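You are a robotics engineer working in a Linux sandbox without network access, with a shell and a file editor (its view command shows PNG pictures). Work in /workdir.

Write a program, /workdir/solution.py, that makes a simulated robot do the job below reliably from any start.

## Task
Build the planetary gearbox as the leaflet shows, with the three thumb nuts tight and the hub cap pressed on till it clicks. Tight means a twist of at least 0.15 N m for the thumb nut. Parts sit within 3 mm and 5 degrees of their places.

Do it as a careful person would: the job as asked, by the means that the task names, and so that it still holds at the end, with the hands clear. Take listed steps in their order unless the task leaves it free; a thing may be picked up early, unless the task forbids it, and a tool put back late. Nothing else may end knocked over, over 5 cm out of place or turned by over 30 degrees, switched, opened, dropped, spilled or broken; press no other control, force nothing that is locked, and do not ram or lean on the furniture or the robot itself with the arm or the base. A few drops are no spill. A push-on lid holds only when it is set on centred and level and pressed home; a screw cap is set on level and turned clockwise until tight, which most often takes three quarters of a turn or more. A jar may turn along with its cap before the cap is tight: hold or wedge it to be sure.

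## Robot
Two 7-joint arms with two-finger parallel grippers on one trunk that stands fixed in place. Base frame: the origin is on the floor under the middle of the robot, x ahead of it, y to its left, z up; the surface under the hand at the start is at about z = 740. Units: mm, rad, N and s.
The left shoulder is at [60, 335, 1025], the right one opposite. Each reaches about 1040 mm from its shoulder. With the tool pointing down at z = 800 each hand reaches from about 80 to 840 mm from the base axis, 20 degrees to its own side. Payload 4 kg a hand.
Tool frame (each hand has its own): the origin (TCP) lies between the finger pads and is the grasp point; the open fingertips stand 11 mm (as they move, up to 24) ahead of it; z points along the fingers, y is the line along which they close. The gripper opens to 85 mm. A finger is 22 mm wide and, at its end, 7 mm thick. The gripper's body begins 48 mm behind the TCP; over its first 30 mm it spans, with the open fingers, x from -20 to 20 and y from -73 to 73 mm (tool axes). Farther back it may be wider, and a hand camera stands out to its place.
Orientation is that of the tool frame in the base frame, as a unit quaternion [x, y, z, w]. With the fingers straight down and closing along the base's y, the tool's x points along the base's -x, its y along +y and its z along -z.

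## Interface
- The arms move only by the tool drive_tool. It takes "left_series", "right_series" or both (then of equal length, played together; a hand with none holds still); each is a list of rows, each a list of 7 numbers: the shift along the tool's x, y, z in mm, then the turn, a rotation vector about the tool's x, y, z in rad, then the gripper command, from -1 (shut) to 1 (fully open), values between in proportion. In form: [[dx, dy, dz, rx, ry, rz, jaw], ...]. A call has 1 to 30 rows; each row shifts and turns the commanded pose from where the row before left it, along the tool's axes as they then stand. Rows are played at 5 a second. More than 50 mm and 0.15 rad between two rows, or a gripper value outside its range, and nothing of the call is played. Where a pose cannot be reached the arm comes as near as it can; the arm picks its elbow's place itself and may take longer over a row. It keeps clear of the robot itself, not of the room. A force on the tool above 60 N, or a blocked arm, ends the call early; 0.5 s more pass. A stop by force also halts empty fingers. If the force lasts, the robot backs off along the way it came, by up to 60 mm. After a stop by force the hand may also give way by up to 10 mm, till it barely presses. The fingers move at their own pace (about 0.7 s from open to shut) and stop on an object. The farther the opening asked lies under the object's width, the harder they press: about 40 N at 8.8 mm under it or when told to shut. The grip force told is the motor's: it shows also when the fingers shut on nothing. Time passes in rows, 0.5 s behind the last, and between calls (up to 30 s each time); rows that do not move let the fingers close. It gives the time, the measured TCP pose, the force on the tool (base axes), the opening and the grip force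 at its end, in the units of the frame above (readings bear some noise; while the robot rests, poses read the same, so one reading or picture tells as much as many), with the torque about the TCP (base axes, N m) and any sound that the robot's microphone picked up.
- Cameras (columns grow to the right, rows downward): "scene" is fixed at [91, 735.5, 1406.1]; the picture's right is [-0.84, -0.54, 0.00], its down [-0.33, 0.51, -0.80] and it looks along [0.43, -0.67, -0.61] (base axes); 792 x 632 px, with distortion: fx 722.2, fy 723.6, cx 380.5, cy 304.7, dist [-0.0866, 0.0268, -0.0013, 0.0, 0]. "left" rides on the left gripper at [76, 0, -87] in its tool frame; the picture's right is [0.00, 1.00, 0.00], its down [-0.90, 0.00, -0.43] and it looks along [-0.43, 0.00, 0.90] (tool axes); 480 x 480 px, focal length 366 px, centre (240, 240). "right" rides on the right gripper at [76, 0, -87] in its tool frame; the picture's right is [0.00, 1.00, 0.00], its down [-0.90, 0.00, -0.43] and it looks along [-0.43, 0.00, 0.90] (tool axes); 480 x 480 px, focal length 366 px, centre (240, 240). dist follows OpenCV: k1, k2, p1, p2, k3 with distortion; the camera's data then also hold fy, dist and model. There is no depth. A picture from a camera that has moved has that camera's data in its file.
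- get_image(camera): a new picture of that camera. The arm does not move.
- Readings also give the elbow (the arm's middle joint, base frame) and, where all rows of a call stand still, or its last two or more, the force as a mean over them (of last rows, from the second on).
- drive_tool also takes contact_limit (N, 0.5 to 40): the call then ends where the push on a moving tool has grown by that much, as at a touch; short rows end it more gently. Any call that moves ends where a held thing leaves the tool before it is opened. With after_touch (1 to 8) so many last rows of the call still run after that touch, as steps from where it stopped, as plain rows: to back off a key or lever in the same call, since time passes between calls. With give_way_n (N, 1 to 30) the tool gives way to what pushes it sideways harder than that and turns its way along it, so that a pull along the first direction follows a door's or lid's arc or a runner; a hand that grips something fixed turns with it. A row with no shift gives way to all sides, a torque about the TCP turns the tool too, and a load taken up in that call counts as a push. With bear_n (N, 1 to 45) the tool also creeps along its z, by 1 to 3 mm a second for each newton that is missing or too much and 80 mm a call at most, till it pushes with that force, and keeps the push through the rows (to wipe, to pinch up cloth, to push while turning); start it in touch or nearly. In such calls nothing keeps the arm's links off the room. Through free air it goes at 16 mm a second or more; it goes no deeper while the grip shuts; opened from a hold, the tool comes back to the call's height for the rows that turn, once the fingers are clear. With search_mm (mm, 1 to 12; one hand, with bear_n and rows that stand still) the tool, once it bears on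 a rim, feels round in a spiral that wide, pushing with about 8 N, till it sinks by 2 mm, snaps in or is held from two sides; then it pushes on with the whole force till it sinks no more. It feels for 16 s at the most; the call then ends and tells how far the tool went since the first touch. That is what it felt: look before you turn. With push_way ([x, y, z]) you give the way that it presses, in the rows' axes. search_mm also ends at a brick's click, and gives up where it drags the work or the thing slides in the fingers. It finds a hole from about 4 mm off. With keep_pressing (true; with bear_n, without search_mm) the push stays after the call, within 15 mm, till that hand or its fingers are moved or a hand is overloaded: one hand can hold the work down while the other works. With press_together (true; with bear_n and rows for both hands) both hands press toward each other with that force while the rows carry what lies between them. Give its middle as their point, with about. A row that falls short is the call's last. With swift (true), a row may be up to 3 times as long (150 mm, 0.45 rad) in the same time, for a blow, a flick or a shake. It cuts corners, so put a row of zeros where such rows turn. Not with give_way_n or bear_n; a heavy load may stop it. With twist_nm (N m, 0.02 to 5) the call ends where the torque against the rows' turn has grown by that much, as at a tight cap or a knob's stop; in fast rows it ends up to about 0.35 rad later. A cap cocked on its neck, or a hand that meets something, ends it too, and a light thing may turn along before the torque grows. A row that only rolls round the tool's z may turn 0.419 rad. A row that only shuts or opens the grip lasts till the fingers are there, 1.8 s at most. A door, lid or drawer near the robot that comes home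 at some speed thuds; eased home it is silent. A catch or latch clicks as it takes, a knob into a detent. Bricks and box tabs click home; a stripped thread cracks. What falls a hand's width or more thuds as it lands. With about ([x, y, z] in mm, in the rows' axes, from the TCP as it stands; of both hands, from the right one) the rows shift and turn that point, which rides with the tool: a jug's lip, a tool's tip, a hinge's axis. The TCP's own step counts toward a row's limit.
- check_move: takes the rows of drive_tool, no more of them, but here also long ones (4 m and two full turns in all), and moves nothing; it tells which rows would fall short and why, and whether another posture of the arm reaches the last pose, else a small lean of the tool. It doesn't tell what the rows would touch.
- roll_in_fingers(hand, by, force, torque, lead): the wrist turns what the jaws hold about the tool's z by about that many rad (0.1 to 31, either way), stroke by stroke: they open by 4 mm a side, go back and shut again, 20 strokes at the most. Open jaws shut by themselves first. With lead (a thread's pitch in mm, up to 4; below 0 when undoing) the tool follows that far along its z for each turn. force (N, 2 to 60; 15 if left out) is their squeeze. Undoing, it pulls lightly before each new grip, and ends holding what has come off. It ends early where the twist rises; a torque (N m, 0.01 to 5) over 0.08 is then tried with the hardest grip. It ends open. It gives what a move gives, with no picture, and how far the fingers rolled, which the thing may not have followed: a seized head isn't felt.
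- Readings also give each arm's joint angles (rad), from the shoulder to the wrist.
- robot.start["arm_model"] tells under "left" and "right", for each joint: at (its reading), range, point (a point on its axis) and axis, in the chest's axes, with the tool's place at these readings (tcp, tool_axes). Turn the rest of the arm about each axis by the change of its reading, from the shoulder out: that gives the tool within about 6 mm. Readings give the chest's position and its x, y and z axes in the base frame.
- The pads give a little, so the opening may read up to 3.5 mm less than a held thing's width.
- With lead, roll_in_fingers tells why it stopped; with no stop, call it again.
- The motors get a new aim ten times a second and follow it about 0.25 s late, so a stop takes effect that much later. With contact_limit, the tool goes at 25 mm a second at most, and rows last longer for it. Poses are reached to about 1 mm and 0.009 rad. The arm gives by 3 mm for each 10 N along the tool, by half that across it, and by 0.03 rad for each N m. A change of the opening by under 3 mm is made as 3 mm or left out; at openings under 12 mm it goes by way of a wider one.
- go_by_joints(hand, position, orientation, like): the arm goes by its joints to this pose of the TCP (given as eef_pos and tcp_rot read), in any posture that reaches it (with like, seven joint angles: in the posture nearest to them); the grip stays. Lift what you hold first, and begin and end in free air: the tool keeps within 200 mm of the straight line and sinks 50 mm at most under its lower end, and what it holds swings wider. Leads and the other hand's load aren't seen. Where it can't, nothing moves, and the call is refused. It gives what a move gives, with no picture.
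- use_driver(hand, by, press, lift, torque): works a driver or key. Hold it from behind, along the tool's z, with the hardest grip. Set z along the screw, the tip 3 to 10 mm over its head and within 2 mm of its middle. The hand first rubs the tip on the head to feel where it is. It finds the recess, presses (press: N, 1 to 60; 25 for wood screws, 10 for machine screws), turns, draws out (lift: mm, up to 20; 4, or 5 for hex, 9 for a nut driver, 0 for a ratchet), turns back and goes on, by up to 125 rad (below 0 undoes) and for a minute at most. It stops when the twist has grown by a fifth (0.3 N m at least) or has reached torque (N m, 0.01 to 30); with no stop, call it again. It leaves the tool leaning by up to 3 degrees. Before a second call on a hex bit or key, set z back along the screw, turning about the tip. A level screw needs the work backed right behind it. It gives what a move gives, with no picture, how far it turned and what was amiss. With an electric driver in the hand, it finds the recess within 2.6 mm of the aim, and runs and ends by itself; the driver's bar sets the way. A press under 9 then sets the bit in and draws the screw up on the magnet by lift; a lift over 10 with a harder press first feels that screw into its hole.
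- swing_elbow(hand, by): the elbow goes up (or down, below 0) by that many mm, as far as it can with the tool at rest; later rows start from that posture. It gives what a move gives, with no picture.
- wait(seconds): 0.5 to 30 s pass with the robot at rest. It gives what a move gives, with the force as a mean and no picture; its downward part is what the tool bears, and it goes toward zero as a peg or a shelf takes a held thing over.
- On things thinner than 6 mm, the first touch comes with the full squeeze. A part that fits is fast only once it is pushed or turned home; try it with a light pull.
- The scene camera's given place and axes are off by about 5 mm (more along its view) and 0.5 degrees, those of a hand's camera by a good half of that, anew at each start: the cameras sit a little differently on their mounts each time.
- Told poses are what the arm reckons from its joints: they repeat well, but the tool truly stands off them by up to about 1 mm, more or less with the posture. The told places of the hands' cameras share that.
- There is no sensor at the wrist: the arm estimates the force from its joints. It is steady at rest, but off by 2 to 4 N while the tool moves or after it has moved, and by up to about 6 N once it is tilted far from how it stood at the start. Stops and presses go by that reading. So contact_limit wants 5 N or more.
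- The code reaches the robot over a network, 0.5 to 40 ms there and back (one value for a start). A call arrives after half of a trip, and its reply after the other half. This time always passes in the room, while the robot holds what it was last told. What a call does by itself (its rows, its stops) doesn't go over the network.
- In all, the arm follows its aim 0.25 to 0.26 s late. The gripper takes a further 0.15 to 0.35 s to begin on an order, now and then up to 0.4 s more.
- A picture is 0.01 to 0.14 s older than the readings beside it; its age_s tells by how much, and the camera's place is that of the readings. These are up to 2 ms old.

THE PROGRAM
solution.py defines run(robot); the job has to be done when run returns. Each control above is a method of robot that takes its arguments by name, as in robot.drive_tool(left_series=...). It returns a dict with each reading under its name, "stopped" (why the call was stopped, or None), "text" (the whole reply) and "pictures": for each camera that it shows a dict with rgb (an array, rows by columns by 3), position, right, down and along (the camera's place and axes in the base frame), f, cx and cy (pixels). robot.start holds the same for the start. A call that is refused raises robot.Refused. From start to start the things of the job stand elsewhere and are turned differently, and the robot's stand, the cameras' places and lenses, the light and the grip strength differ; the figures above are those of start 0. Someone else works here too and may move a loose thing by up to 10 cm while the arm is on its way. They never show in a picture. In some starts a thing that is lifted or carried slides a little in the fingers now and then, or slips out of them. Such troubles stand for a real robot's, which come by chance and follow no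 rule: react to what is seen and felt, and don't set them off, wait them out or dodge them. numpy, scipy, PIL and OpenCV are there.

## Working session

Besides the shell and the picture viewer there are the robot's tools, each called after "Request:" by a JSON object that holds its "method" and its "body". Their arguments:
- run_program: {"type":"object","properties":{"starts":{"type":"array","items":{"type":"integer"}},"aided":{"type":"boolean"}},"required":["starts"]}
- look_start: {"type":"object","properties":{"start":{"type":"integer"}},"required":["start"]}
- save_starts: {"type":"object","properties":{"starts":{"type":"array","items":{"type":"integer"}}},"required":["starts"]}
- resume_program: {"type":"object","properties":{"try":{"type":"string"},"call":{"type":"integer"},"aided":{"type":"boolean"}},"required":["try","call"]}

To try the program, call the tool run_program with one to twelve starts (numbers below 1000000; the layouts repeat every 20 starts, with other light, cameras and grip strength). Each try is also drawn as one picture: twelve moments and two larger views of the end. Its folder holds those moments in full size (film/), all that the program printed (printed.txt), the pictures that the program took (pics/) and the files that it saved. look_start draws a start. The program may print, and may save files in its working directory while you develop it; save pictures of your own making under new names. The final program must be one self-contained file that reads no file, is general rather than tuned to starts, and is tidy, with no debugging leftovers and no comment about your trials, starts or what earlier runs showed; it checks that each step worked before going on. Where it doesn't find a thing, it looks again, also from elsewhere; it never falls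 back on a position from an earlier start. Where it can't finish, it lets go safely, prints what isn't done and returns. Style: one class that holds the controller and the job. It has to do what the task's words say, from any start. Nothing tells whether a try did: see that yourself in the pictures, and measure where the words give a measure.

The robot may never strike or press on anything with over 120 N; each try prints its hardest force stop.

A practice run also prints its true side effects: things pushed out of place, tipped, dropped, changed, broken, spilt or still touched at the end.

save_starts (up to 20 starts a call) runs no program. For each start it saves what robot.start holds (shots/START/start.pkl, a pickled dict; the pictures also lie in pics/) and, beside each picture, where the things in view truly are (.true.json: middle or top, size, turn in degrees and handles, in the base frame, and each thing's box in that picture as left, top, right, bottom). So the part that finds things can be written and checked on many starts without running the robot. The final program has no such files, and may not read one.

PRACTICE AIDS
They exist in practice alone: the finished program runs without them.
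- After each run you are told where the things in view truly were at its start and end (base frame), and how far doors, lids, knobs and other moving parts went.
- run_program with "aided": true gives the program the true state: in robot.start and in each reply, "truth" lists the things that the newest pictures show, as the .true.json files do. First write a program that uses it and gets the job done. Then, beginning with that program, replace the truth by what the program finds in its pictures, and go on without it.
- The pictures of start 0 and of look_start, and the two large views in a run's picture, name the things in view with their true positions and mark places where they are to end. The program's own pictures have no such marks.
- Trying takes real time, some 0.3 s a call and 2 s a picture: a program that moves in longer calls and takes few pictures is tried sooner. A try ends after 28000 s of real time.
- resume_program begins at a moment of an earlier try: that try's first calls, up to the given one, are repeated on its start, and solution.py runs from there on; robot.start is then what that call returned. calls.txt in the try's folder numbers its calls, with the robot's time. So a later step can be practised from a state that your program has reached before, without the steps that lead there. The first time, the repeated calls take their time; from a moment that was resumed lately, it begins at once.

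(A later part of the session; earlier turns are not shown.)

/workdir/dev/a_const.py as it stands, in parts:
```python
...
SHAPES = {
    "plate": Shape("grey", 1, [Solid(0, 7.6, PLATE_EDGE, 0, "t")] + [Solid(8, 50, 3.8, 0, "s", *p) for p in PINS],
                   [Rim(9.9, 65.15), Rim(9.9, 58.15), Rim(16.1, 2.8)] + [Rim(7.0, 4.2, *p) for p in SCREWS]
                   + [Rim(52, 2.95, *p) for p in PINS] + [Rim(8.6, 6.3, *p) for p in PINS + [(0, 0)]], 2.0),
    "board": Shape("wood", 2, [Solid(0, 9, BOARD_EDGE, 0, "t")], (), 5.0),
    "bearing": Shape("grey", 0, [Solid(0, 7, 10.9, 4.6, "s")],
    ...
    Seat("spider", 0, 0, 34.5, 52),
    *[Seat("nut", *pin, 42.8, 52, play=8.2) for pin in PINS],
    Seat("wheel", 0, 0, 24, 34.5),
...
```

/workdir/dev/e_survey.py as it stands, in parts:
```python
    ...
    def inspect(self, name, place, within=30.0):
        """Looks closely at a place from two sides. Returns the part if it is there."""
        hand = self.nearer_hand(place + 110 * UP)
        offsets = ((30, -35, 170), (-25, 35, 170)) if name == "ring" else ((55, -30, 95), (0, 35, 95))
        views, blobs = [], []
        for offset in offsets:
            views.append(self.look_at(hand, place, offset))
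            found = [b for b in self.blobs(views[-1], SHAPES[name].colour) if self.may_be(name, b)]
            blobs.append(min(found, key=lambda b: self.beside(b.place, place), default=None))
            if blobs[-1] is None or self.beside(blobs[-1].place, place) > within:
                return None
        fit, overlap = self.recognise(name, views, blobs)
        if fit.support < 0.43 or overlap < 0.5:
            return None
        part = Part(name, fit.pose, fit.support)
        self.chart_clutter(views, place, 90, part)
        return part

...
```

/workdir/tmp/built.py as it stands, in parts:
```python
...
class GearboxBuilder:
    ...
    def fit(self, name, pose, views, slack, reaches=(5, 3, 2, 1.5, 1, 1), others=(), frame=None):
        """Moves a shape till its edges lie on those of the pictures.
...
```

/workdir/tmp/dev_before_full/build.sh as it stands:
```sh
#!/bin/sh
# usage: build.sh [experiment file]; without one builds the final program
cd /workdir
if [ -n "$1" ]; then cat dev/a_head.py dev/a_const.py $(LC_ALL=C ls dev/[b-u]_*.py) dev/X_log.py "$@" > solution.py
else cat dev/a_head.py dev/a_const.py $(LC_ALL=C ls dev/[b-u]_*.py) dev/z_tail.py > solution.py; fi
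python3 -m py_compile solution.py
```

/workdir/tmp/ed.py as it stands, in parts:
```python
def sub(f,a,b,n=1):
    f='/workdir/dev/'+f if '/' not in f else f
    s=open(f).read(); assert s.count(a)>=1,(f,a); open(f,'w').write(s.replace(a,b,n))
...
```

```bash
cd /workdir; cat dev/g_pick.py dev/h_place.py
```

```text
    # ------------------------------------------------------------------ taking parts

    def tool_poses(self, grip, turns, pitches, depths, offsets):
        """Poses of the tool in a part's frame, with the middle of the band so deep between the pads."""
        attitudes = np.array([self.spin(turn) @ self.pose((0, grip.middle, np.mean(grip.band)), (0, pitch, 0)) @ DOWN @ self.spin(flip)
                              for turn in turns for pitch in pitches for flip in (0, np.pi)])
        shifts = np.array([self.pose((offset, 0, depth - self.tip(grip.width))) for depth in depths for offset in offsets])
        return (attitudes[:, None] @ shifts).reshape(-1, 4, 4)

    def rated_holds(self, part, tools, costs):
        """The holds with these poses for either hand, the best first."""
        if not len(tools):
            return []
        width, world = GRIPS[part.name].width, part.pose @ tools
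        strains = {hand: np.maximum(self.strain(hand, world), self.strain(hand, self.backed(world, APPROACH))) for hand in SIDE}
        costs = costs + sum(8.0 * (np.linalg.norm((world - bad)[:, :3] * (40, 40, 40, 1), axis=(1, 2)) < 25) for bad in self.bad_grasps)
        rough = costs + self.crowding(world, self.tip_corners(width + 7))
        holds = []
        for hand in SIDE:
            keep = np.argsort(rough + strains[hand])[:300]
            for spare, cost in ((13, 0), (7, 1.5)):
                points = self.hand_points(width, width + spare)
                total = cost + self.crowding(world[keep], points) + 0.5 * self.crowding(self.backed(world[keep], 15), points)
                holds += [Hold(hand, tools[k], width, width + spare, c + costs[k] + strains[hand][k]) for k, c in zip(keep, total)]
        return sorted(holds, key=lambda hold: hold.cost)

    def tip_corners(self, width):
        return np.array([(x, y, self.tip(width)) for x in (-11, 11) for y in (-width / 2 - 3, width / 2 + 3)])

    def straight_holds(self, part):
        """Holds along the part's axis, with which it can go straight into the gearbox."""
        grip = GRIPS[part.name]
        turns = np.radians(grip.phase + 360 / grip.fold * np.arange(grip.fold if grip.middle else grip.fold // 2))
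        offsets = (0,) if grip.middle or part.name == "nut" else (0, -3, 3)
        tools = self.tool_poses(grip, turns, (0,), np.mean(grip.band) - np.array(grip.levels), offsets)
        aside = np.abs((tools[:, :3, 0] * tools[:, :3, 3]).sum(1))
        return self.rated_holds(part, tools, 0.6 * aside + 0.4 * (tools[:, 2, 3] - tools[:, 2, 3].min()))

    def slanted_holds(self, part, lean):
        """Holds at any slant, with which the part can be set down upright (lean 0) or on its side (a right angle)."""
        grip, model = GRIPS[part.name], self.models[part.name]
        body = np.vstack([self.corners(*box) for box in HAND_BODY]) + 6 * UP
        tools, costs = [], []
        for slant in np.radians((0, 12, 24, 34, 43, 51, 57)):
            flat = self.tool_poses(grip, (0,), (lean + slant,), np.arange(-2, 9.0), np.arange(-9, 10.0))
            back = np.linalg.inv(flat)
            band = back[:, None, :3, 3] + back[:, None, :3, 2] * (np.arange(*grip.band) + 0.5)[:, None]
            bite = ((np.abs(band[..., 0]) < 10) & (band[..., 2] < self.tip(grip.width) - 1)).sum(1)
            tips, rest = (self.carry_all(flat, points) for points in (self.tip_corners(grip.width), body))
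            over_table = np.minimum(*((p[..., 0] + model.radius if lean else p[..., 2]).min(1) for p in (tips, rest)))
            cost = 8 * np.exp(-bite / 2.5) + np.maximum(1.5 - over_table, 0) + 2 * slant ** 2
            sound = (bite >= 3) & (over_table > -3) & (tips[..., 2].min(1) > grip.ledge + 0.5)
            tools.append(flat[sound])
            costs.append(cost[sound])
        turns = np.array([self.spin(np.radians(grip.phase + 360 * k / grip.fold)) for k in range(grip.fold)])
        tools, costs = (turns[:, None] @ np.vstack(tools)).reshape(-1, 4, 4), np.tile(np.concatenate(costs), grip.fold)
        tilts = np.arccos(np.clip(-tools[:, :3, 2] @ part.pose[2, :3], -1, 1))
        return self.rated_holds(part, tools[tilts < 1.1], (costs + 2 * tilts ** 2)[tilts < 1.1])

    def set_down(self, hand, name, held, lean=0.0, onward=None):
        """The best pose in which to leave a part on the table, and its cost.

        held is its pose in the hand, and onward what it costs each hand to seat it afterwards.
        """
        model, tool = self.models[name], np.linalg.inv(held)
        axis = np.cross(tool[:3, 2], UP)
        axis /= np.linalg.norm(axis) + 1e-9
        pitch = np.arccos(np.clip(-tool[2, 2], -1, 1))
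        again = self.pose(model.middle, axis * (lean / 2 - pitch)) @ self.pose(-model.middle) @ tool
        resting = self.pose((0, 0, model.radius if lean else model.middle[2]), -lean * axis) @ self.pose(-model.middle)
        spots, room = self.free_spots(model.radius + 4)
        poses = np.array([self.spin(turn) @ resting for turn in np.radians(np.arange(0, 360, 30))])[:, None].repeat(len(spots), 1)
        poses[..., :3, 3] += spots
        costs = np.tile(6 * np.exp((model.radius - room) / 18) + np.abs(spots[:, 1] - self.plate[1, 3]) / 250, len(poses))
        poses = poses.reshape(-1, 4, 4)
        costs += np.maximum(self.strain(hand, poses @ tool), self.strain(hand, self.lifted(poses @ tool, 60)))
        costs += np.min([self.strain(other, poses @ again @ self.spin(flip)) + (onward or {}).get(other, 0)
                         for other in SIDE for flip in (0, np.pi)], axis=0)
        keep = np.argsort(costs)[:80]
        width = GRIPS[name].width
        costs = costs[keep] + self.crowding(self.lifted(poses[keep] @ tool, 5), self.hand_points(width, width + 10))
        return poses[keep[costs.argmin()]], costs.min()

    def plans(self, part, seat):
        """The ways to bring the part to its seat, or first to a better place, the best first."""
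        def best(holds, count):
            return [hold for hand in SIDE for hold in [h for h in holds if h.hand == hand][:count]]

        plans = []
        if self.tilt(part.pose) < LEVEL:
            for hold in best(self.straight_holds(part), 16):
                target, cost = self.placing(hold.hand, seat, np.linalg.inv(hold.tool))
                plans.append(Plan(hold.cost + cost, part, hold, self.plate @ target, True))
        if min((plan.cost for plan in plans), default=np.inf) > 8:
            grip, lying = GRIPS[part.name], self.tilt(part.pose) > 1.2
            tools = self.tool_poses(grip, np.radians([grip.phase]), (0,), (np.mean(grip.band) - grip.levels[0],), (0,))
            onward = {hand: min(self.placing(hand, seat, np.linalg.inv(tool))[1] for tool in tools) for hand in SIDE}
            ways = [(part, 0, 6)] + [(part, np.pi / 2, 20)] * int(lying)
            if lying and part.name in TWO_FACED:
                ways.append((part._replace(pose=self.other_face(part.name, part.pose)), 0, 6))
            for seen_as, lean, extra in ways:
                for hold in best(self.slanted_holds(seen_as, lean), 60)[::10]:
                    goal, cost = self.set_down(hold.hand, part.name, np.linalg.inv(hold.tool), lean, onward)
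                    plans.append(Plan(hold.cost + cost + extra, seen_as, hold, goal, False))
        return sorted(plans, key=lambda plan: plan.cost)

    def choose_plan(self, part, seat):
        """The best plan that the arm can follow."""
        for plan in self.plans(part, seat):
            hand, grasp, release = plan.hold.hand, plan.part.pose @ plan.hold.tool, plan.goal @ plan.hold.tool
            above = self.lifted(release, max(TABLE + HOVER - plan.goal[2, 3], 15))
            if self.within_reach(hand, self.backed(grasp, APPROACH), grasp, self.lifted(grasp, 60), above, release):
                return plan
        self.set_posture("left")
        self.set_posture("right")
        raise Setback(f"the {part.name} is out of reach")

    def check_hold(self, hand):
        if self.held and self.held.hand == hand and abs(self.width(hand) - self.held.width) > 3.5:
            name, self.held = self.held.name, None
            raise Setback(f"the {name} is not in the fingers")

    def touch_limit(self, hand):
        """The push that ends a careful move, before it would shift a held part in the fingers."""
        return float(np.clip(0.3 * self.reading[hand + "_grasp_force"], 7, 9)) if self.held else 9.0

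    def pick(self, part, hold):
        """Takes the part after a last look at it. Returns whether the hand holds it."""
        hand = hold.hand
        self.bad_grasps.append(part.pose @ hold.tool)
        if not self.reach(hand, self.backed(part.pose @ hold.tool, APPROACH), opening=hold.opening):
            return False
        fit = self.fit(part.name, part.pose, [self.look(hand)], (1, 1, 0.2, 0.005, 0.005, 0.03), (3, 2, 1.5, 1))
        if fit.support < 0.65 * part.support:
            return False
        tool = fit.pose @ hold.tool
        if not self.move(hand, self.backed(tool, APPROACH - 3), tool, step=6, contact_limit=self.touch_limit(hand)):
            self.move(hand, opening=max(hold.width - 12, 0), rest=1)
        if abs(self.width(hand) - hold.width) > 3:
            self.let_go(hand, hold.opening)
            return False
        self.bad_grasps.pop()
        self.held = SimpleNamespace(hand=hand, name=part.name, width=hold.width, pose=np.linalg.inv(self.tool(hand)) @ fit.pose)
        self.held.pose[1, 3] = np.linalg.inv(hold.tool)[1, 3]
        around = np.linalg.norm(self.cell_places(0)[..., :2] - part.pose[:2, 3], axis=2) < self.models[part.name].radius + 6
        self.clutter[around] = TABLE + 20
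        self.move(hand, self.lifted(tool, 8), self.lifted(tool, 24), step=8)
        return True

    def let_go(self, hand, opening):
        self.held = None
        self.move(hand, opening=opening, rest=1)
        self.move(hand, self.backed(self.aim[hand], 10), self.backed(self.aim[hand], APPROACH), step=20)

    def measure_held(self, view):
        """Brings the held part's pose in the hand up to date, also where it has slid in the fingers."""
        name, guess, others = self.held.name, view.tool @ self.held.pose, self.gearbox()
        best = self.fit(name, guess, [view], (1, 0.5, 0.3, 0.005, 0.01, 0.1), (4, 3, 2, 1.5, 1, 1), others, view.tool)
        slid = self.best(self.fit(name, self.lifted(guess, z), [view], (1, 0.5, 3, 0.01, 0.15, 0.1),
                                  (6, 4, 3, 2, 1.5, 1, 1), others, view.tool) for z in (-7, -3, 0, 3))
        if slid.support > 1.12 * best.support:
            best = slid
        if best.support < SEEN - 0.05:
            raise Setback(f"the {name} does not lie well in the fingers")
        self.held.pose = np.linalg.inv(view.tool) @ best.pose
        return best

    def put_down(self, hand, goal):
        """Sets the held part down in this pose, by feel."""
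        if self.reach(hand, self.lifted(goal @ np.linalg.inv(self.held.pose), 20)):
            tool = goal @ np.linalg.inv(self.held.pose)
            self.move(hand, *(self.lifted(tool, z) for z in (6, 4, 2, 0.5, -1, -2.5, -4)), step=4, contact_limit=7)
            self.let_go(hand, self.held.width + 10)
        else:
            raise Setback("the free place is out of reach")

    # ------------------------------------------------------------------ fitting parts

    def phase(self, seat):
        """How the part has to be turned on the plate to mesh with those that are there."""
        gears = [(np.arctan2(pose[1, 3], pose[0, 3]), self.yaw(pose)) for name, pose in self.built if name == "planet"]
        sun = next((self.yaw(pose) for name, pose in self.built if name == "sun"), 0.0)
        if seat.name == "planet":
            return 2 * np.arctan2(seat.y, seat.x) - sun + np.pi / 12
        if seat.name == "ring":
            return np.angle(sum(np.exp(36j * (at + (turn - at) / 3 + np.pi / 36)) for at, turn in gears)) / 36
        return 0.0

    def placing(self, hand, seat, held):
        """The best of the poses in the plate's frame that seat the part, and its cost."""
        count = {"planet": 12, "spider": 3}.get(seat.name, 36)
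        phase = self.phase(seat)
        targets = np.array([self.pose((seat.x, seat.y, seat.z), (0, 0, phase + 2 * np.pi * k / count)) for k in range(count)])
        tools = targets @ np.linalg.inv(held)
        across = tools[:, :2, 3] if GRIPS[seat.name].middle else tools[:, :2, 1]
        askew = self.wrap(np.degrees(np.arctan2(across[:, 1], across[:, 0])) - seat.across, seat.period or 1)
        world = self.plate @ tools
        body = self.hand_points(20, 20)
        costs = (askew / 12) ** 2 + self.strain(hand, self.lifted(world, max(HOVER - seat.z, 10))) + self.crowding(world, body[body[:, 2] < -45])
        return targets[costs.argmin()], costs.min()

    def track_plate(self, view, others=()):
        """Brings the plate's pose up to date as this view has it. Returns whether it was seen."""
        others = self.gearbox()[1:] + list(others)
        fit = self.fit("plate", self.plate, [view], (1.5, 1.5, 0.7, 0.002, 0.002, 0.01), (4, 3, 2, 1.5, 1, 1), others)
        if fit.support < 0.55:
            wide = self.fit("plate", self.plate, [view], (6, 6, 0.7, 0.002, 0.002, 0.08), (14, 10, 7, 5, 3, 2, 1.5, 1, 1), others)
            fit = max(fit, wide, key=lambda f: f.support)
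        if fit.support > SEEN + 0.05:
            self.plate = fit.pose
        return fit.support > SEEN + 0.05

    def gap(self, hand, target):
        """How far the held part still stands above its seat."""
        return (self.tool(hand) @ self.held.pose - self.plate @ target)[2, 3]

    def over(self, target, z):
        """The tool's pose with the held part's foot at this height over the plate's underside."""
        return self.lifted(self.plate @ target @ np.linalg.inv(self.held.pose), z - target[2, 3])

    def sight(self, hand, seat, target):
        """Measures the held part and the plate in one picture. Returns the part's target."""
        view = self.look(hand)
        self.measure_held(view)
        if not self.track_plate(view, [(seat.name, view.tool @ self.held.pose)]):
            raise Setback("the plate is not where it was")
        if seat.name not in ("planet", "ring", "spider"):
            target = target @ self.spin(self.yaw(np.linalg.inv(self.plate @ target) @ view.tool @ self.held.pose))
        return target

    def lower(self, hand, seat, target):
        """Lowers the held part till it touches, slowly where it enters and where it ends."""
        levels = np.r_[np.arange(seat.entry + 1, seat.entry - 5, -1.5), seat.z + np.arange(7.5, -4, -1.5)]
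        levels = np.unique(levels[levels < seat.z + self.gap(hand, target)].round(1))[::-1]
        self.move(hand, *(self.over(target, z) for z in levels), step=4, contact_limit=self.touch_limit(hand))

    def wriggle(self, hand, seat, target):
        """Turns a toothed part under a light push till it drops in."""
        stuck = self.gap(hand, target)
        for angle in WRIGGLES.get(seat.name, ()):
            target = target @ self.spin(angle)
            self.move(hand, self.over(target, seat.z + self.gap(hand, target)), rest=2, bear_n=6)
            if self.gap(hand, target) < stuck - 2.5:
                return self.lower(hand, seat, target)

    def insert(self, hand, seat):
        """Brings the held part to its seat and leaves it there."""
        target, _ = self.placing(hand, seat, self.held.pose)
        if seat.name == "nut":
            target = target @ self.spin(self.stroke_start(hand, seat) - self.wrist_turn(hand, self.over(target, HOVER))[2])
        if not self.reach(hand, self.over(target, max(HOVER, seat.entry + 10))):
            raise Setback("the gearbox is out of reach")
        for attempt, nudge in enumerate(NUDGES):
            target = self.sight(hand, seat, target)
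            aim = self.pose(self.plate[:3, :3].T @ self.tool(hand)[:3, :3] @ (*nudge, 0)) @ target
            if not attempt:
                self.move(hand, self.over(aim, max(HOVER - 6, seat.entry + 3)))
            self.steer(hand, self.over(aim, seat.entry + 3), step=5, contact_limit=self.touch_limit(hand))
            self.lower(hand, seat, aim)
            if self.gap(hand, target) > seat.play and (attempt or seat.name == "wheel"):
                self.wriggle(hand, seat, aim)
            if self.gap(hand, target) < seat.play and self.gap(hand, self.sight(hand, seat, target)) < seat.play + 0.7:
                break
            self.move(hand, self.lifted(self.aim[hand], seat.entry + 5 - seat.z - self.gap(hand, target)), step=5, rest=1)
        else:
            raise Setback(f"the {seat.name} does not go home")
        width, self.held = self.held.width, None
        if seat.name == "nut":
            self.stroke(hand, STROKE)
        self.let_go(hand, width + 8)

    def view_seat(self, seat):
        """A picture of the gearbox from above this seat. The plate is found anew if it has moved."""
        for _ in range(3):
            place = self.carry(self.plate, (seat.x, seat.y, seat.z))
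            hand = self.nearer_hand(place + 95 * UP)
            turn = np.clip(self.wrist_turn(hand, self.aim[hand])[2], -1.2, 1.2)
            view = self.look_at(hand, place, (-10, 0, 95), turn)
            if self.track_plate(view):
                return view
            self.find_plate()
        raise Unfinished("the plate could not be measured")

    def follow_gears(self, view):
        """Notes how the sun and the planets are turned."""
        for k, (name, pose) in enumerate(self.built):
            if name in ("sun", "planet"):
                others = self.gearbox()
                _, at = others.pop(k + 1)
                fit = max((self.fit(name, at @ self.spin(a), [view], (0.3, 0.3, 0.3, 0.003, 0.003, 0.1), (3, 2, 1.5, 1), others)
                           for a in (0, -0.17, 0.17)), key=lambda f: f.support)
                self.built[k] = name, self.pose(pose[:3, 3], (0, 0, self.yaw(np.linalg.inv(self.plate) @ fit.pose)))

    def review(self, seat):
        """Looks whether the part sits in its seat, and notes it as built if so. Returns it if it is stuck above."""
        def support(fit):
            if seat.name != "spacer":
                return fit.support
            top = self.carry(fit.pose, np.c_[self.polygon(5.8), np.full(72, 18)])
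            column, row = self.project(view, top).round().astype(int).clip(0, len(view.light) - 1).T
            return fit.support * min(self.mask(view, "grey")[row, column].mean() / 0.7, 1) ** 2

        view = self.view_seat(seat)
        turns = (0,) if seat.name == "spider" else self.turns(seat.name)
        fits = [self.fit(seat.name, self.plate @ self.pose((seat.x, seat.y, z), (0, 0, self.phase(seat) + turn)), [view],
                         (0.5, 0.5, 2, 0.03, 0.03, 0.1), (3, 2, 1.5, 1, 1), self.gearbox())
                for z in np.arange(seat.z, seat.entry + 4, 3.5) for turn in turns]
        best = max(fits, key=support)
        seated = max((f for f in fits if f.pose[2, 3] - self.plate[2, 3] < seat.z + seat.play + 0.5), key=support, default=None)
        if seated and support(seated) > max(SEEN, 0.85 * support(best)):
            self.built.append((seat.name, self.pose((seat.x, seat.y, seat.z), (0, 0, self.yaw(np.linalg.inv(self.plate) @ seated.pose)))))
            best = None
        self.follow_gears(view)
        if best and support(best) > SEEN + 0.1:
            return Part(seat.name, best.pose, best.support)
        return None
```

```bash
cd /workdir; cat dev/i_fasten.py dev/j_job.py dev/z_tail.py dev/X_log.py dev/F.py dev/R.py dev/resume.sh
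```

```text
    # ------------------------------------------------------------------ the nuts and the cap

    def stroke_start(self, hand, seat):
        """The wrist's turn from which it can make a whole clockwise stroke over this seat."""
        x, y, _ = self.carry(self.plate, (seat.x, seat.y, 0)) - self.shoulder(hand)
        return min(np.arctan2(y, x) + SIDE[hand] * 0.85 + STROKE / 2, 2.6)

    def insist(self, hand, poses):
        """Plays these poses, whether or not the work lets the tool follow them."""
        if self.drive(hand, poses):
            self.aim[hand] = self.tool(hand)
            raise Setback("the arm was stopped")

    def roll(self, hand, angle):
        """Turns the tool about its own axis, clockwise as seen from behind it."""
        count = int(abs(angle) / 0.41) + 1
        self.insist(hand, [self.aim[hand] @ self.spin(angle * (k + 1) / count) for k in range(count)])

    def stroke(self, hand, angle):
        """Turns the nut between the fingers with a grip so light that it slips before the plate would turn."""
        self.opening[hand] = GRIPS["nut"].width - 2.5
        self.insist(hand, [self.aim[hand], self.lifted(self.aim[hand], -0.1 - THREAD_PITCH * angle / (2 * np.pi))])
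        self.roll(hand, angle)

    def watch_nut(self, hand, seat, heights=(0,)):
        """Measures the nut on its pin, at about one of these heights over its seat. Returns its height and turn."""
        view, slack = self.look(hand), (0.2, 0.2, 1.5 if len(heights) > 1 else 0.2, 0.005, 0.005, 0.2)
        if not self.track_plate(view):
            raise Setback("the plate is not where it was")
        guesses = [self.plate @ self.pose((seat.x, seat.y, seat.z + z), (0, 0, turn))
                   for z in heights for turn in self.turns("nut")]
        best = self.best(self.fit("nut", guess, [view], slack, (3, 2, 1.5, 1, 1)) for guess in guesses)
        if best.support < SEEN - 0.1 * (len(heights) == 1):
            raise Setback("the nut is not seen on its pin")
        seen = np.linalg.inv(self.plate) @ best.pose
        self.built[-1] = "nut", self.pose((seat.x, seat.y, seen[2, 3]), (0, 0, self.yaw(seen)))
        return seen[2, 3], self.yaw(seen)

    def over_seat(self, hand, seat, z, width, turn):
        """The tool's pose on the seat's axis, with its fingertips at this height over the plate's underside."""
        return self.upright(hand, self.carry(self.plate, (seat.x, seat.y, z + self.tip(width))), turn)

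    def twist(self, hand):
        return self.reading[hand + "_ft_torque"][2]

    def run_down(self, hand, seat):
        """Spins the nut down its thread, stroke by stroke, till it has all but reached the spider.

        Returns the twists that the wrist felt with no load.
        """
        grip, turn = GRIPS["nut"], self.stroke_start(hand, seat)
        if not self.reach(hand, self.over_seat(hand, seat, HOVER + 8, grip.width, turn), opening=grip.width + 8):
            raise Setback("the nut is out of reach")
        idle, pins, offset, left = [], [], np.zeros(3), 0.4
        for _ in range(18):
            z, _ = self.watch_nut(hand, seat, (0, 2.5, 5, 7))
            idle.append(self.twist(hand))
            pins.append(self.carry(self.plate, (seat.x, seat.y, 0)) * (1, 1, 0))
            if z < seat.z + left:
                return idle
            if len(pins) > 1:  # a stroke off the pin's axis drags the plate along
                offset = np.clip(offset - 0.4 * (pins[-1] - pins[-2]), -1.5, 1.5)
            tool = self.pose(offset) @ self.over_seat(hand, seat, z + grip.levels[0], grip.width, turn)
            if self.steer(hand, tool, 0.6, step=5, contact_limit=9):
                raise Setback("the fingers touch something beside the nut")
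            angle = min((z - seat.z - 0.2) / THREAD_PITCH * 2 * np.pi, STROKE)
            left = 0.4 if angle == STROKE else 1.0
            self.stroke(hand, angle)
            self.move(hand, opening=grip.width + 8, rest=1)
            self.roll(hand, -angle)
        raise Setback("the nut does not go down its thread")

    def press_on(self, hand, tool, force):
        """Sets the shut fingertips on what lies just under this pose, and presses with the force."""
        self.move(hand, self.lifted(self.aim[hand], max(tool[2, 3] + 6 - self.aim[hand][2, 3], 0)), step=8)
        self.move(hand, self.lifted(tool, 6), rest=1)
        self.move(hand, opening=0, rest=1)
        self.steer(hand, self.lifted(tool, 2))
        for _ in range(9):
            if self.bear(hand, tool, force, 0) < 1.5:
                break
        if self.reading[hand + "_force"][2] < 0.8 * force:
            raise Setback("the fingers find nothing to press on")

    def astray(self, hand, tool):
        return (self.tool(hand) - tool)[:3, 3] * (1, 1, 0)

    def bear(self, hand, tool, force, angle):
        """Keeps the fingertips on this pose with the force, and turns them by the angle. Returns how much deeper it aims."""
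        inward = (self.shoulder(hand) - tool[:3, 3]) * (1, 1, 0)
        astray = self.astray(hand, tool)
        if np.linalg.norm(astray) > 6 or self.tool(hand)[2, 3] < tool[2, 3] - 6:
            raise Setback("the fingers do not stay on the part")
        room = ARM_GIVE - (self.tool(hand) - self.aim[hand])[2, 3]
        depth = min((0.2 if angle else 0.55) * (force - self.reading[hand + "_force"][2]), 8, room)
        shift = depth * (0.19 * inward / np.linalg.norm(inward) - UP)
        shift -= astray * max(1 - 1.2 / (np.linalg.norm(astray) + 1e-9), 0)
        self.insist(hand, [self.pose(shift * s) @ self.aim[hand] @ self.spin(angle * s) for s in (0.5, 1, 1)])
        return depth

    def ease_off(self, hand, tool):
        """Takes the push away and lifts the fingertips over this pose."""
        free = self.aim[hand].copy()
        free[:3, 3] = tool[:3, 3] + 8 * UP
        self.move(hand, free, step=9, rest=1)

    def tighten(self, hand, seat):
        """Twists the nut under the pressed fingertips till they slip on it. Returns the twists felt as they slip."""
        step, twists = np.radians(15), []
        _, before = self.watch_nut(hand, seat)
        tool = self.over_seat(hand, seat, seat.z + self.models["nut"].height, 0, self.stroke_start(hand, seat))
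        self.press_on(hand, tool, NUT_PRESS)
        for _ in range(round(STROKE / step)):
            self.bear(hand, tool, NUT_PRESS, step)
            _, turn = self.watch_nut(hand, seat)
            lags = abs(self.wrap(turn - before, 2 * step)) < 0.6 * step
            twists, before = twists + [self.twist(hand)] if lags else [], turn
            if len(twists) == 3 or np.linalg.norm(self.astray(hand, tool)) > 4.5:
                break
        self.ease_off(hand, tool)
        return twists

    def screw_down(self, seat):
        """Runs the nut down, and tightens it at least twice over, till the twist is felt."""
        hand = self.nearer_hand(self.carry(self.plate, (seat.x, seat.y, HOVER + 30)))
        idle, slips = self.run_down(hand, seat), []
        for _ in range(5):
            idle.append(self.twist(hand))
            twists = self.tighten(hand, seat)
            slips += [twists] * (len(twists) > 1)
            if len(slips) > 1 and np.mean(slips[-2] + slips[-1]) - np.mean(idle) > TIGHT:
                return
        raise Setback("the nut is not felt to be tight")

    def snap_cap(self, seat):
        hand = self.nearer_hand(self.carry(self.plate, (0, 0, seat.z + 50)))
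        tool = self.over_seat(hand, seat, seat.z + self.models["cap"].height + 1, 0, 0)
        if not self.reach(hand, self.lifted(tool, 15), opening=0):
            raise Setback("the cap is out of reach")
        self.press_on(hand, tool, CAP_PRESS)
        self.ease_off(hand, tool)
        if not self.clicked:
            raise Setback("the cap has not clicked")

    # ------------------------------------------------------------------ the job

    def look_round(self):
        """Finds the plate, learns on it how each camera sits, and maps the table."""
        for hand in SIDE:
            self.set_posture(hand)
        self.find_plate()
        close, wide = {}, {}
        for hand in (self.working, OTHER[self.working]):
            close[hand], wide[hand] = self.calibrate(hand), self.overview(hand)
        wood, seen = self.wood_map([view for hand in SIDE for view in close[hand] + wide[hand]])
        self.chart_table(wood, seen)
        self.sightings = self.note_sightings(wide["left"]) + self.note_sightings(wide["right"])
        self.boards = [self.find_board(hand, wide[hand]).pose for hand in SIDE]
        self.chart_ground(wood)
        for hand in SIDE:
            self.survey(wide[hand])

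    def free_hand(self):
        """Lifts the working hand clear, and sets down on the table what it holds. Returns where, or None."""
        hand, place = self.working, None
        try:
            if not self.held and 5 < self.width(hand) < 77:
                self.move(hand, opening=self.width(hand) + 8, rest=1)
            self.move(hand, self.lifted(self.aim[hand], max(self.rise(hand, self.aim[hand]), 0)), step=6)
            if self.held:
                goal, _ = self.set_down(hand, self.held.name, self.held.pose)
                self.put_down(hand, goal)
                place = goal[:3, 3]
        except Setback as setback:
            print(setback)
            self.let_go(hand, self.width(hand) + 10)
        return place

    def install(self, seat):
        """Finds a part for this seat and fits it."""
        count, part, place = len(self.built), None, None
        self.bad_grasps = []
        for _ in range(TRIES):
            part = part or (place is not None and self.inspect(seat.name, place + 8 * UP, 45)) or self.locate(seat.name)
            place = self.carry(part.pose, self.models[seat.name].middle) - 8 * UP
            try:
                plan = self.choose_plan(part, seat)
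                taken, part = self.pick(plan.part, plan.hold), None
                if not taken:
                    continue
                if not plan.seats:
                    self.put_down(plan.hold.hand, plan.goal)
                    place = plan.goal[:3, 3]
                    continue
                self.insert(plan.hold.hand, seat)
            except Setback as setback:
                print(setback)
                below = self.tool(self.working)[:3, 3] * (1, 1, 0) + TABLE * UP
                place = self.free_hand()
                place = below if place is None else place
            part = self.review(seat)
            if len(self.built) > count:
                return
        raise Unfinished(f"a {seat.name} could not be fitted")

    def fasten(self, seat):
        """Tightens a nut or presses the cap home. Returns whether that is done and the part is still seen there."""
        count, fast = len(self.built), True
        try:
            (self.screw_down if seat.name == "nut" else self.snap_cap)(seat)
        except Setback as setback:
            print(setback)
            self.free_hand()
            fast = False
        self.built.pop()
        self.review(seat)
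        return fast and len(self.built) == count

    def do_step(self, number):
        """Does one step of the leaflet. Returns whether its part is fast where it has to be."""
        seat = LEAFLET[number]
        for _ in range(3):
            if len(self.built) == number:
                self.clicked = False
                self.install(seat)
            if seat.name not in ("nut", "cap") or self.fasten(seat):
                return True
        if len(self.built) == number:
            raise Unfinished(f"a {seat.name} does not stay in its place")
        return False

    def withdraw(self):
        """Lets go of everything and takes both hands back to where they began."""
        self.free_hand()
        for hand in (self.working, OTHER[self.working]):
            self.travel(hand, self.upright(hand, self.robot.start[hand + "_eef_pos"]), opening=85)

    def build(self):
        """Works through the leaflet, and ends with the hands clear."""
        undone = []
        try:
            self.look_round()
            for number, seat in enumerate(LEAFLET):
                if not self.do_step(number):
                    undone.append(f"a {seat.name} is not known to be fast")
        except (Unfinished, self.robot.Refused) as trouble:
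            print(trouble)
        undone += [f"a {seat.name} is not fitted" for seat in LEAFLET[len(self.built):]]
        print("Not done: " + "; ".join(undone) if undone else "The gearbox is built.")
        self.withdraw()


def run(robot):
    GearboxBuilder(robot).build()


import pickle, time, traceback, functools
np.set_printoptions(suppress=True, linewidth=200, precision=2)
TR = open('trace.txt', 'w')


def tr(*a):
    print(*a, file=TR, flush=True)


def ps(P):
    return f"{P[:3, 3]} r{np.degrees(Rotation.from_matrix(P[:3, :3]).as_rotvec()).round(1)}"


class Tap:
    def __init__(s, robot):
        s.r, s.n, s.start, s.Refused, s.calls = robot, 0, dict(robot.start), robot.Refused, []

    def __getattr__(s, name):
        def f(**kw):
            out = getattr(s.r, name)(**kw)
            s.n += 1
            if name != 'get_image':
                h = kw.get('hand') or ('left' if 'left_series' in kw else 'right')
                s.calls.append((s.n, name, kw, {k: v for k, v in out.items() if k != 'pictures'}))
                o = {k: v for k, v in kw.items() if not k.endswith('series') and k != 'hand'}
                if out.get('heard'): tr(f"    #{s.n} HEARD {out['heard']}")
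                if name != 'check_move' and out.get('stopped') and 'as much as was asked' not in out['stopped']:
                    tr(f"    #{s.n} t{out['t']:.0f} {name} {o} pos{np.array(out[h + '_eef_pos'])} F{np.array(out[h + '_force'])} w{out[h + '_width']} stop={str(out['stopped'])[:int(s.__dict__.get('chars', 110))]}")
            return out
        return f


class Dev(GearboxBuilder):
    def __init__(self, robot):
        super().__init__(Tap(robot))
        self.log, self.tag, self.states, self.t0 = [], '', {}, time.time()

    def make_view(self, hand, picture, tool, width):
        v = super().make_view(hand, picture, tool, width)
        import sys
        f, names = sys._getframe(2), []
        while f and len(names) < 3:
            names.append(f.f_code.co_name); f = f.f_back
        self.log.append(dict(hand=hand, rgb=cv2.imencode('.png', picture['rgb'])[1], f=picture['f'], cx=picture['cx'], cy=picture['cy'], tool=tool, width=width,
                             tag=(self.tag, *names), t=self.reading['t'], plate=self.plate, built=list(self.built), held=self.held and dict(vars(self.held)), call=self.robot.n))
        return v

    def keep(self, key):
        import zlib
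        self.states[key] = (self.robot.n, zlib.compress(pickle.dumps({k: v for k, v in vars(self).items() if k not in ('robot', 'models', 'log', 'states', 'reading', 't0')}), 1))
        tr(f"== {key} call {self.robot.n} t{self.reading['t']:.0f} real {time.time() - self.t0:.0f}")

    def restore(self, run, key):
        import zlib
        n, st = pickle.load(open(f'/workdir/runs/{run}/log.pkl', 'rb'))['states'][key]
        vars(self).update(pickle.loads(zlib.decompress(st) if st[0] == 0x78 else st)); self.robot.n = n
        self.reading = self.robot.r.wait(seconds=0.5); self.robot.n += 1

    def save(self):
        pickle.dump(dict(log=self.log, mount=self.mount, wood=self.wood, plate=self.plate, boards=self.boards, states=self.states, calls=self.robot.calls), open('log.pkl', 'wb'))

    def v(self):
        return f'v{len(self.log) - 1}'

    def install(self, seat):
        self.tag = seat.name
        self.keep(len(self.built)); tr(seat.name)
        return super().install(seat)

    def fasten(self, seat):
        self.keep(f'f{len(self.built) - 1}')
        return super().fasten(seat)

    def survey(self, views):
        super().survey(views); tr('  survey', views[0].hand, self.v(), len(self.sightings))

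    def find_plate(self):
        super().find_plate(); tr('  find_plate', self.v(), ps(self.plate))

    def inspect(self, name, place, *a):
        p = super().inspect(name, place, *a)
        tr('  inspect', self.v(), place.round(), p and f'{p.pose[:3, 3]} tilt {np.degrees(self.tilt(p.pose)):.0f} s{p.support:.2f}')
        return p

    def within_reach(self, hand, *goals):
        r = super().within_reach(hand, *goals)
        if not r: tr('  short', hand, self.robot.calls[-1][3]['text'][22:150])
        return r

    def choose_plan(self, part, seat):
        t = time.time(); p = super().choose_plan(part, seat); hold = p.hold; W = p.part.pose @ hold.tool
        tr(f'  plan {hold.hand} {"seats" if p.seats else "SHIFT"} cost {p.cost:.1f}/{hold.cost:.1f} open {hold.opening} turn {np.degrees(self.wrist_turn(hold.hand, W)).round()} in tool {np.linalg.inv(hold.tool)[:3, 3]}',
           '' if p.seats else f'to {ps(p.goal)} turn {np.degrees(self.wrist_turn(hold.hand, p.goal @ hold.tool)).round()} {time.time() - t:.0f}s')
        return p

    def pick(self, part, hold):
        ok = super().pick(part, hold)
        tr('  pick', self.v(), ok, 'w', self.width(hold.hand), 'grip', self.reading[hold.hand + '_grasp_force'])
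        return ok

    def measure_held(self, view):
        a = self.held.pose
        r = super().measure_held(view); b = self.held.pose
        d, w = b[:3, 3] - a[:3, 3], np.degrees(self.rotvec(b @ np.linalg.inv(a)))
        tr('  held', self.v(), 'shift', d, 'turn', w.round(1), f's{r.support:.2f}', 'SLID' if np.abs(d).max() > 1 or abs(w[1]) > 2 else '')
        return r

    def track_plate(self, view, *o):
        a = self.plate
        r = super().track_plate(view, *o); d, w = self.plate[:3, 3] - a[:3, 3], np.degrees(self.rotvec(self.plate @ np.linalg.inv(a)))
        if not r or np.abs(d).max() > 1.2 or abs(w[2]) > .7: tr('  plate', self.v(), d, w, r)
        return r

    def off(self, hand, target):
        T = self.tool(hand)
        return (T[:3, :3].T @ (T @ self.held.pose - self.plate @ target)[:3, 3])[:2]

    def lower(self, hand, seat, target):
        o = self.off(hand, target)
        super().lower(hand, seat, target)
        tr(f'  lower gap {self.gap(hand, target):.1f}', o, self.off(hand, target), 'turn', np.degrees(self.wrist_turn(hand, self.tool(hand))).round())

    def wriggle(self, hand, seat, target):
        super().wriggle(hand, seat, target)
        if seat.name in WRIGGLES: tr(f'  wriggle gap {self.gap(hand, target):.1f}')

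    def review(self, seat):
        n = len(self.built); fits = []; orig = self.fit
        def fit(name, *a, **k):
            f = orig(name, *a, **k)
            if name == seat.name and a[2][2] == 2: fits.append(f)
            return f
        self.fit = fit
        try: r = super().review(seat)
        finally: del self.fit
        b = max(fits, key=lambda f: f.support)
        tr('  review', self.v(), 'SEATED' if len(self.built) > n else 'STUCK' if r else 'ABSENT', (np.linalg.inv(self.plate) @ b.pose)[:3, 3] - (seat.x, seat.y, seat.z), f'tilt {np.degrees(self.tilt(b.pose)):.1f} s{b.support:.2f}', [round(float(np.degrees(self.yaw(p)) % 30)) for n, p in self.built if n in ('sun', 'planet')])
        return r

    def watch_nut(self, hand, *args):
        z, a = super().watch_nut(hand, *args); r = self.reading
        tr(f'    nut {self.v()} z {z:.2f} yaw {np.degrees(a) % 30:.1f} Q {r[hand + "_ft_torque"][2]} F {r[hand + "_force"]} off', (self.tool(hand) - self.plate @ self.built[-1][1])[:2, 3])
        return z, a

    def tighten(self, hand, seat):
        q = super().tighten(hand, seat); tr(f'  tighten {q} Q after {self.reading[hand + "_ft_torque"][2]}')
        return q

    def run_down(self, hand, seat):
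        p = self.plate; q = super().run_down(hand, seat); tr(f'  run_down {hand} idle {np.mean(q):.2f} n {len(q)} plate moved', (self.plate - p)[:2, 3], f'{np.degrees(self.yaw(self.plate) - self.yaw(p)):.1f}')
        return q

    def press_on(self, hand, tool, force):
        super().press_on(hand, tool, force); tr('  pressed', self.reading[hand + '_force'], 'Q', self.reading[hand + '_ft_torque'][2], (self.tool(hand) - tool)[:3, 3], (self.aim[hand] - tool)[:3, 3])


def print(*a, file=None, flush=False):
    import builtins
    builtins.print(*a, file=file, flush=flush)
    if file is None: builtins.print('!!', *a, file=TR, flush=True)


def run(robot):
    g = Dev(robot)
    try:
        g.build()
    finally:
        g.keep('end')
        g.save()


def run(robot):
    g = Dev(robot)
    try:
        g.restore(RUN, KEY)
        g.robot.start.update(left_eef_pos=[422, 183, 1076], right_eef_pos=[415, -197, 1072])
        first = len(g.built) - str(KEY).startswith('f')
        for number in range(first, min(first + COUNT, len(LEAFLET))):
            tr('step', number, g.do_step(number))
        g.withdraw()
    except Unfinished as e:
        print(e)
    finally:
        g.keep('end')
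        g.save()
#!/bin/sh
# resume.sh RUN KEY COUNT : builds the resume program, prints the call number
cd /workdir; printf "\nRUN, KEY, COUNT = '%s', %s, %s\n" "$1" "$2" "$3" > tmp/rp.py; sh dev/build.sh tmp/rp.py dev/R.py; grep "^== $(echo $2 | tr -d "'") call" runs/$1/trace.txt
```

```bash
cd /workdir; cat tmp/ed.py; cat tmp/f.sh; cat tmp/stats.py; python3 tmp/stats.py runs/024* | tail -40
```

```text
def sub(f,a,b,n=1):
    f='/workdir/dev/'+f if '/' not in f else f
    s=open(f).read(); assert s.count(a)>=1,(f,a); open(f,'w').write(s.replace(a,b,n))
def between(f,a,b,new):
    f='/workdir/dev/'+f if '/' not in f else f
    s=open(f).read(); i=s.index(a); j=s.index(b,i) if b else len(s); open(f,'w').write(s[:i]+new+s[j:])
#!/bin/sh
# unusual lines of traces
for r in "$@"; do echo "#### $r"; grep -nE 'SLID|STUCK|ABSENT|!!|#[0-9]|short|SHIFT|None$|False|find_plate|survey|run_down|tighten|== end' runs/$r/trace.txt | cut -c1-230; done
import sys,re,collections,numpy as np
S=collections.defaultdict(list)
for r in sys.argv[1:]:
    name=None
    for l in open(f'{r}/trace.txt'):
        if re.fullmatch(r'[a-z]+\n',l): name=l.strip()
        m=re.match(r'  (inspect|held|review) .* s(\d\.\d+)',l)
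        if m: S[name,m[1]].append(float(m[2]))
        m=re.match(r'  lower gap (\S+)',l)
        if m: S[name,'gap'].append(float(m[1]))
for n in dict.fromkeys(k[0] for k in S):
    print(n.ljust(8),*(f"{k} {min(S[n,k]):.2f}/{np.median(S[n,k]):.2f}" for k in ('inspect','held','review') if S[n,k]), 'gaps',np.round(sorted(S[n,'gap'])[::-1][:12],1).tolist(),len(S[n,'gap']))
bearing  inspect 0.70/0.84 held 0.45/0.63 review 0.56/0.66 gaps [5.3, 1.3, 1.3, 1.1, 1.0, 0.9, 0.9, 0.8, 0.7, 0.7, 0.6, 0.5] 21
sun      inspect 0.50/0.57 held 0.43/0.51 review 0.53/0.59 gaps [5.6, 1.0, 0.6, 0.3, 0.2, -0.4] 6
planet   inspect 0.53/0.58 held 0.42/0.48 review 0.52/0.56 gaps [1.2, 0.8, 0.8, 0.4, 0.4, 0.4, 0.3, 0.3, 0.3, 0.3, 0.2, 0.0] 15
ring     inspect 0.57/0.60 held 0.41/0.46 review 0.52/0.57 gaps [0.4, 0.3, 0.0, -0.2, -0.3] 5
spacer   inspect 0.56/0.65 held 0.45/0.57 review 0.56/0.68 gaps [32.8, 23.7, 0.9, 0.5, 0.4, 0.4, 0.4, 0.4, 0.3, 0.2, 0.2, -0.2] 17
spider   inspect 0.48/0.50 held 0.34/0.38 review 0.41/0.45 gaps [15.1, 1.6, 0.8, 0.7, 0.2, 0.0] 6
nut      inspect 0.43/0.60 held 0.60/0.66 review 0.65/0.72 gaps [8.4, 8.2, 8.1, 8.0, 8.0, 8.0, 7.9, 7.8, 7.6, 7.6, 7.5, 7.4] 17
wheel    inspect 0.57/0.63 held 0.59/0.64 review 0.64/0.67 gaps [8.5, 8.1, 0.4, 0.1, 0.0, -0.1, -0.1] 7
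cap      inspect 0.56/0.61 held 0.55/0.60 review 0.62/0.65 gaps [0.4, 0.3, 0.2, -0.2, -0.4] 5
```

```bash
cd /workdir; PYTHONPATH=tmp python3 - <<'E'
from ed import *
sub('a_const.py','play=8.2','play=8.6')
sub('e_survey.py','if fit.support < 0.43 or overlap < 0.5:','if fit.support < (0.43 if SHAPES[name].colour == "grey" else 0.38) or overlap < 0.5:')
E
sh dev/build.sh dev/F.py && echo ok
```

```text
ok
```

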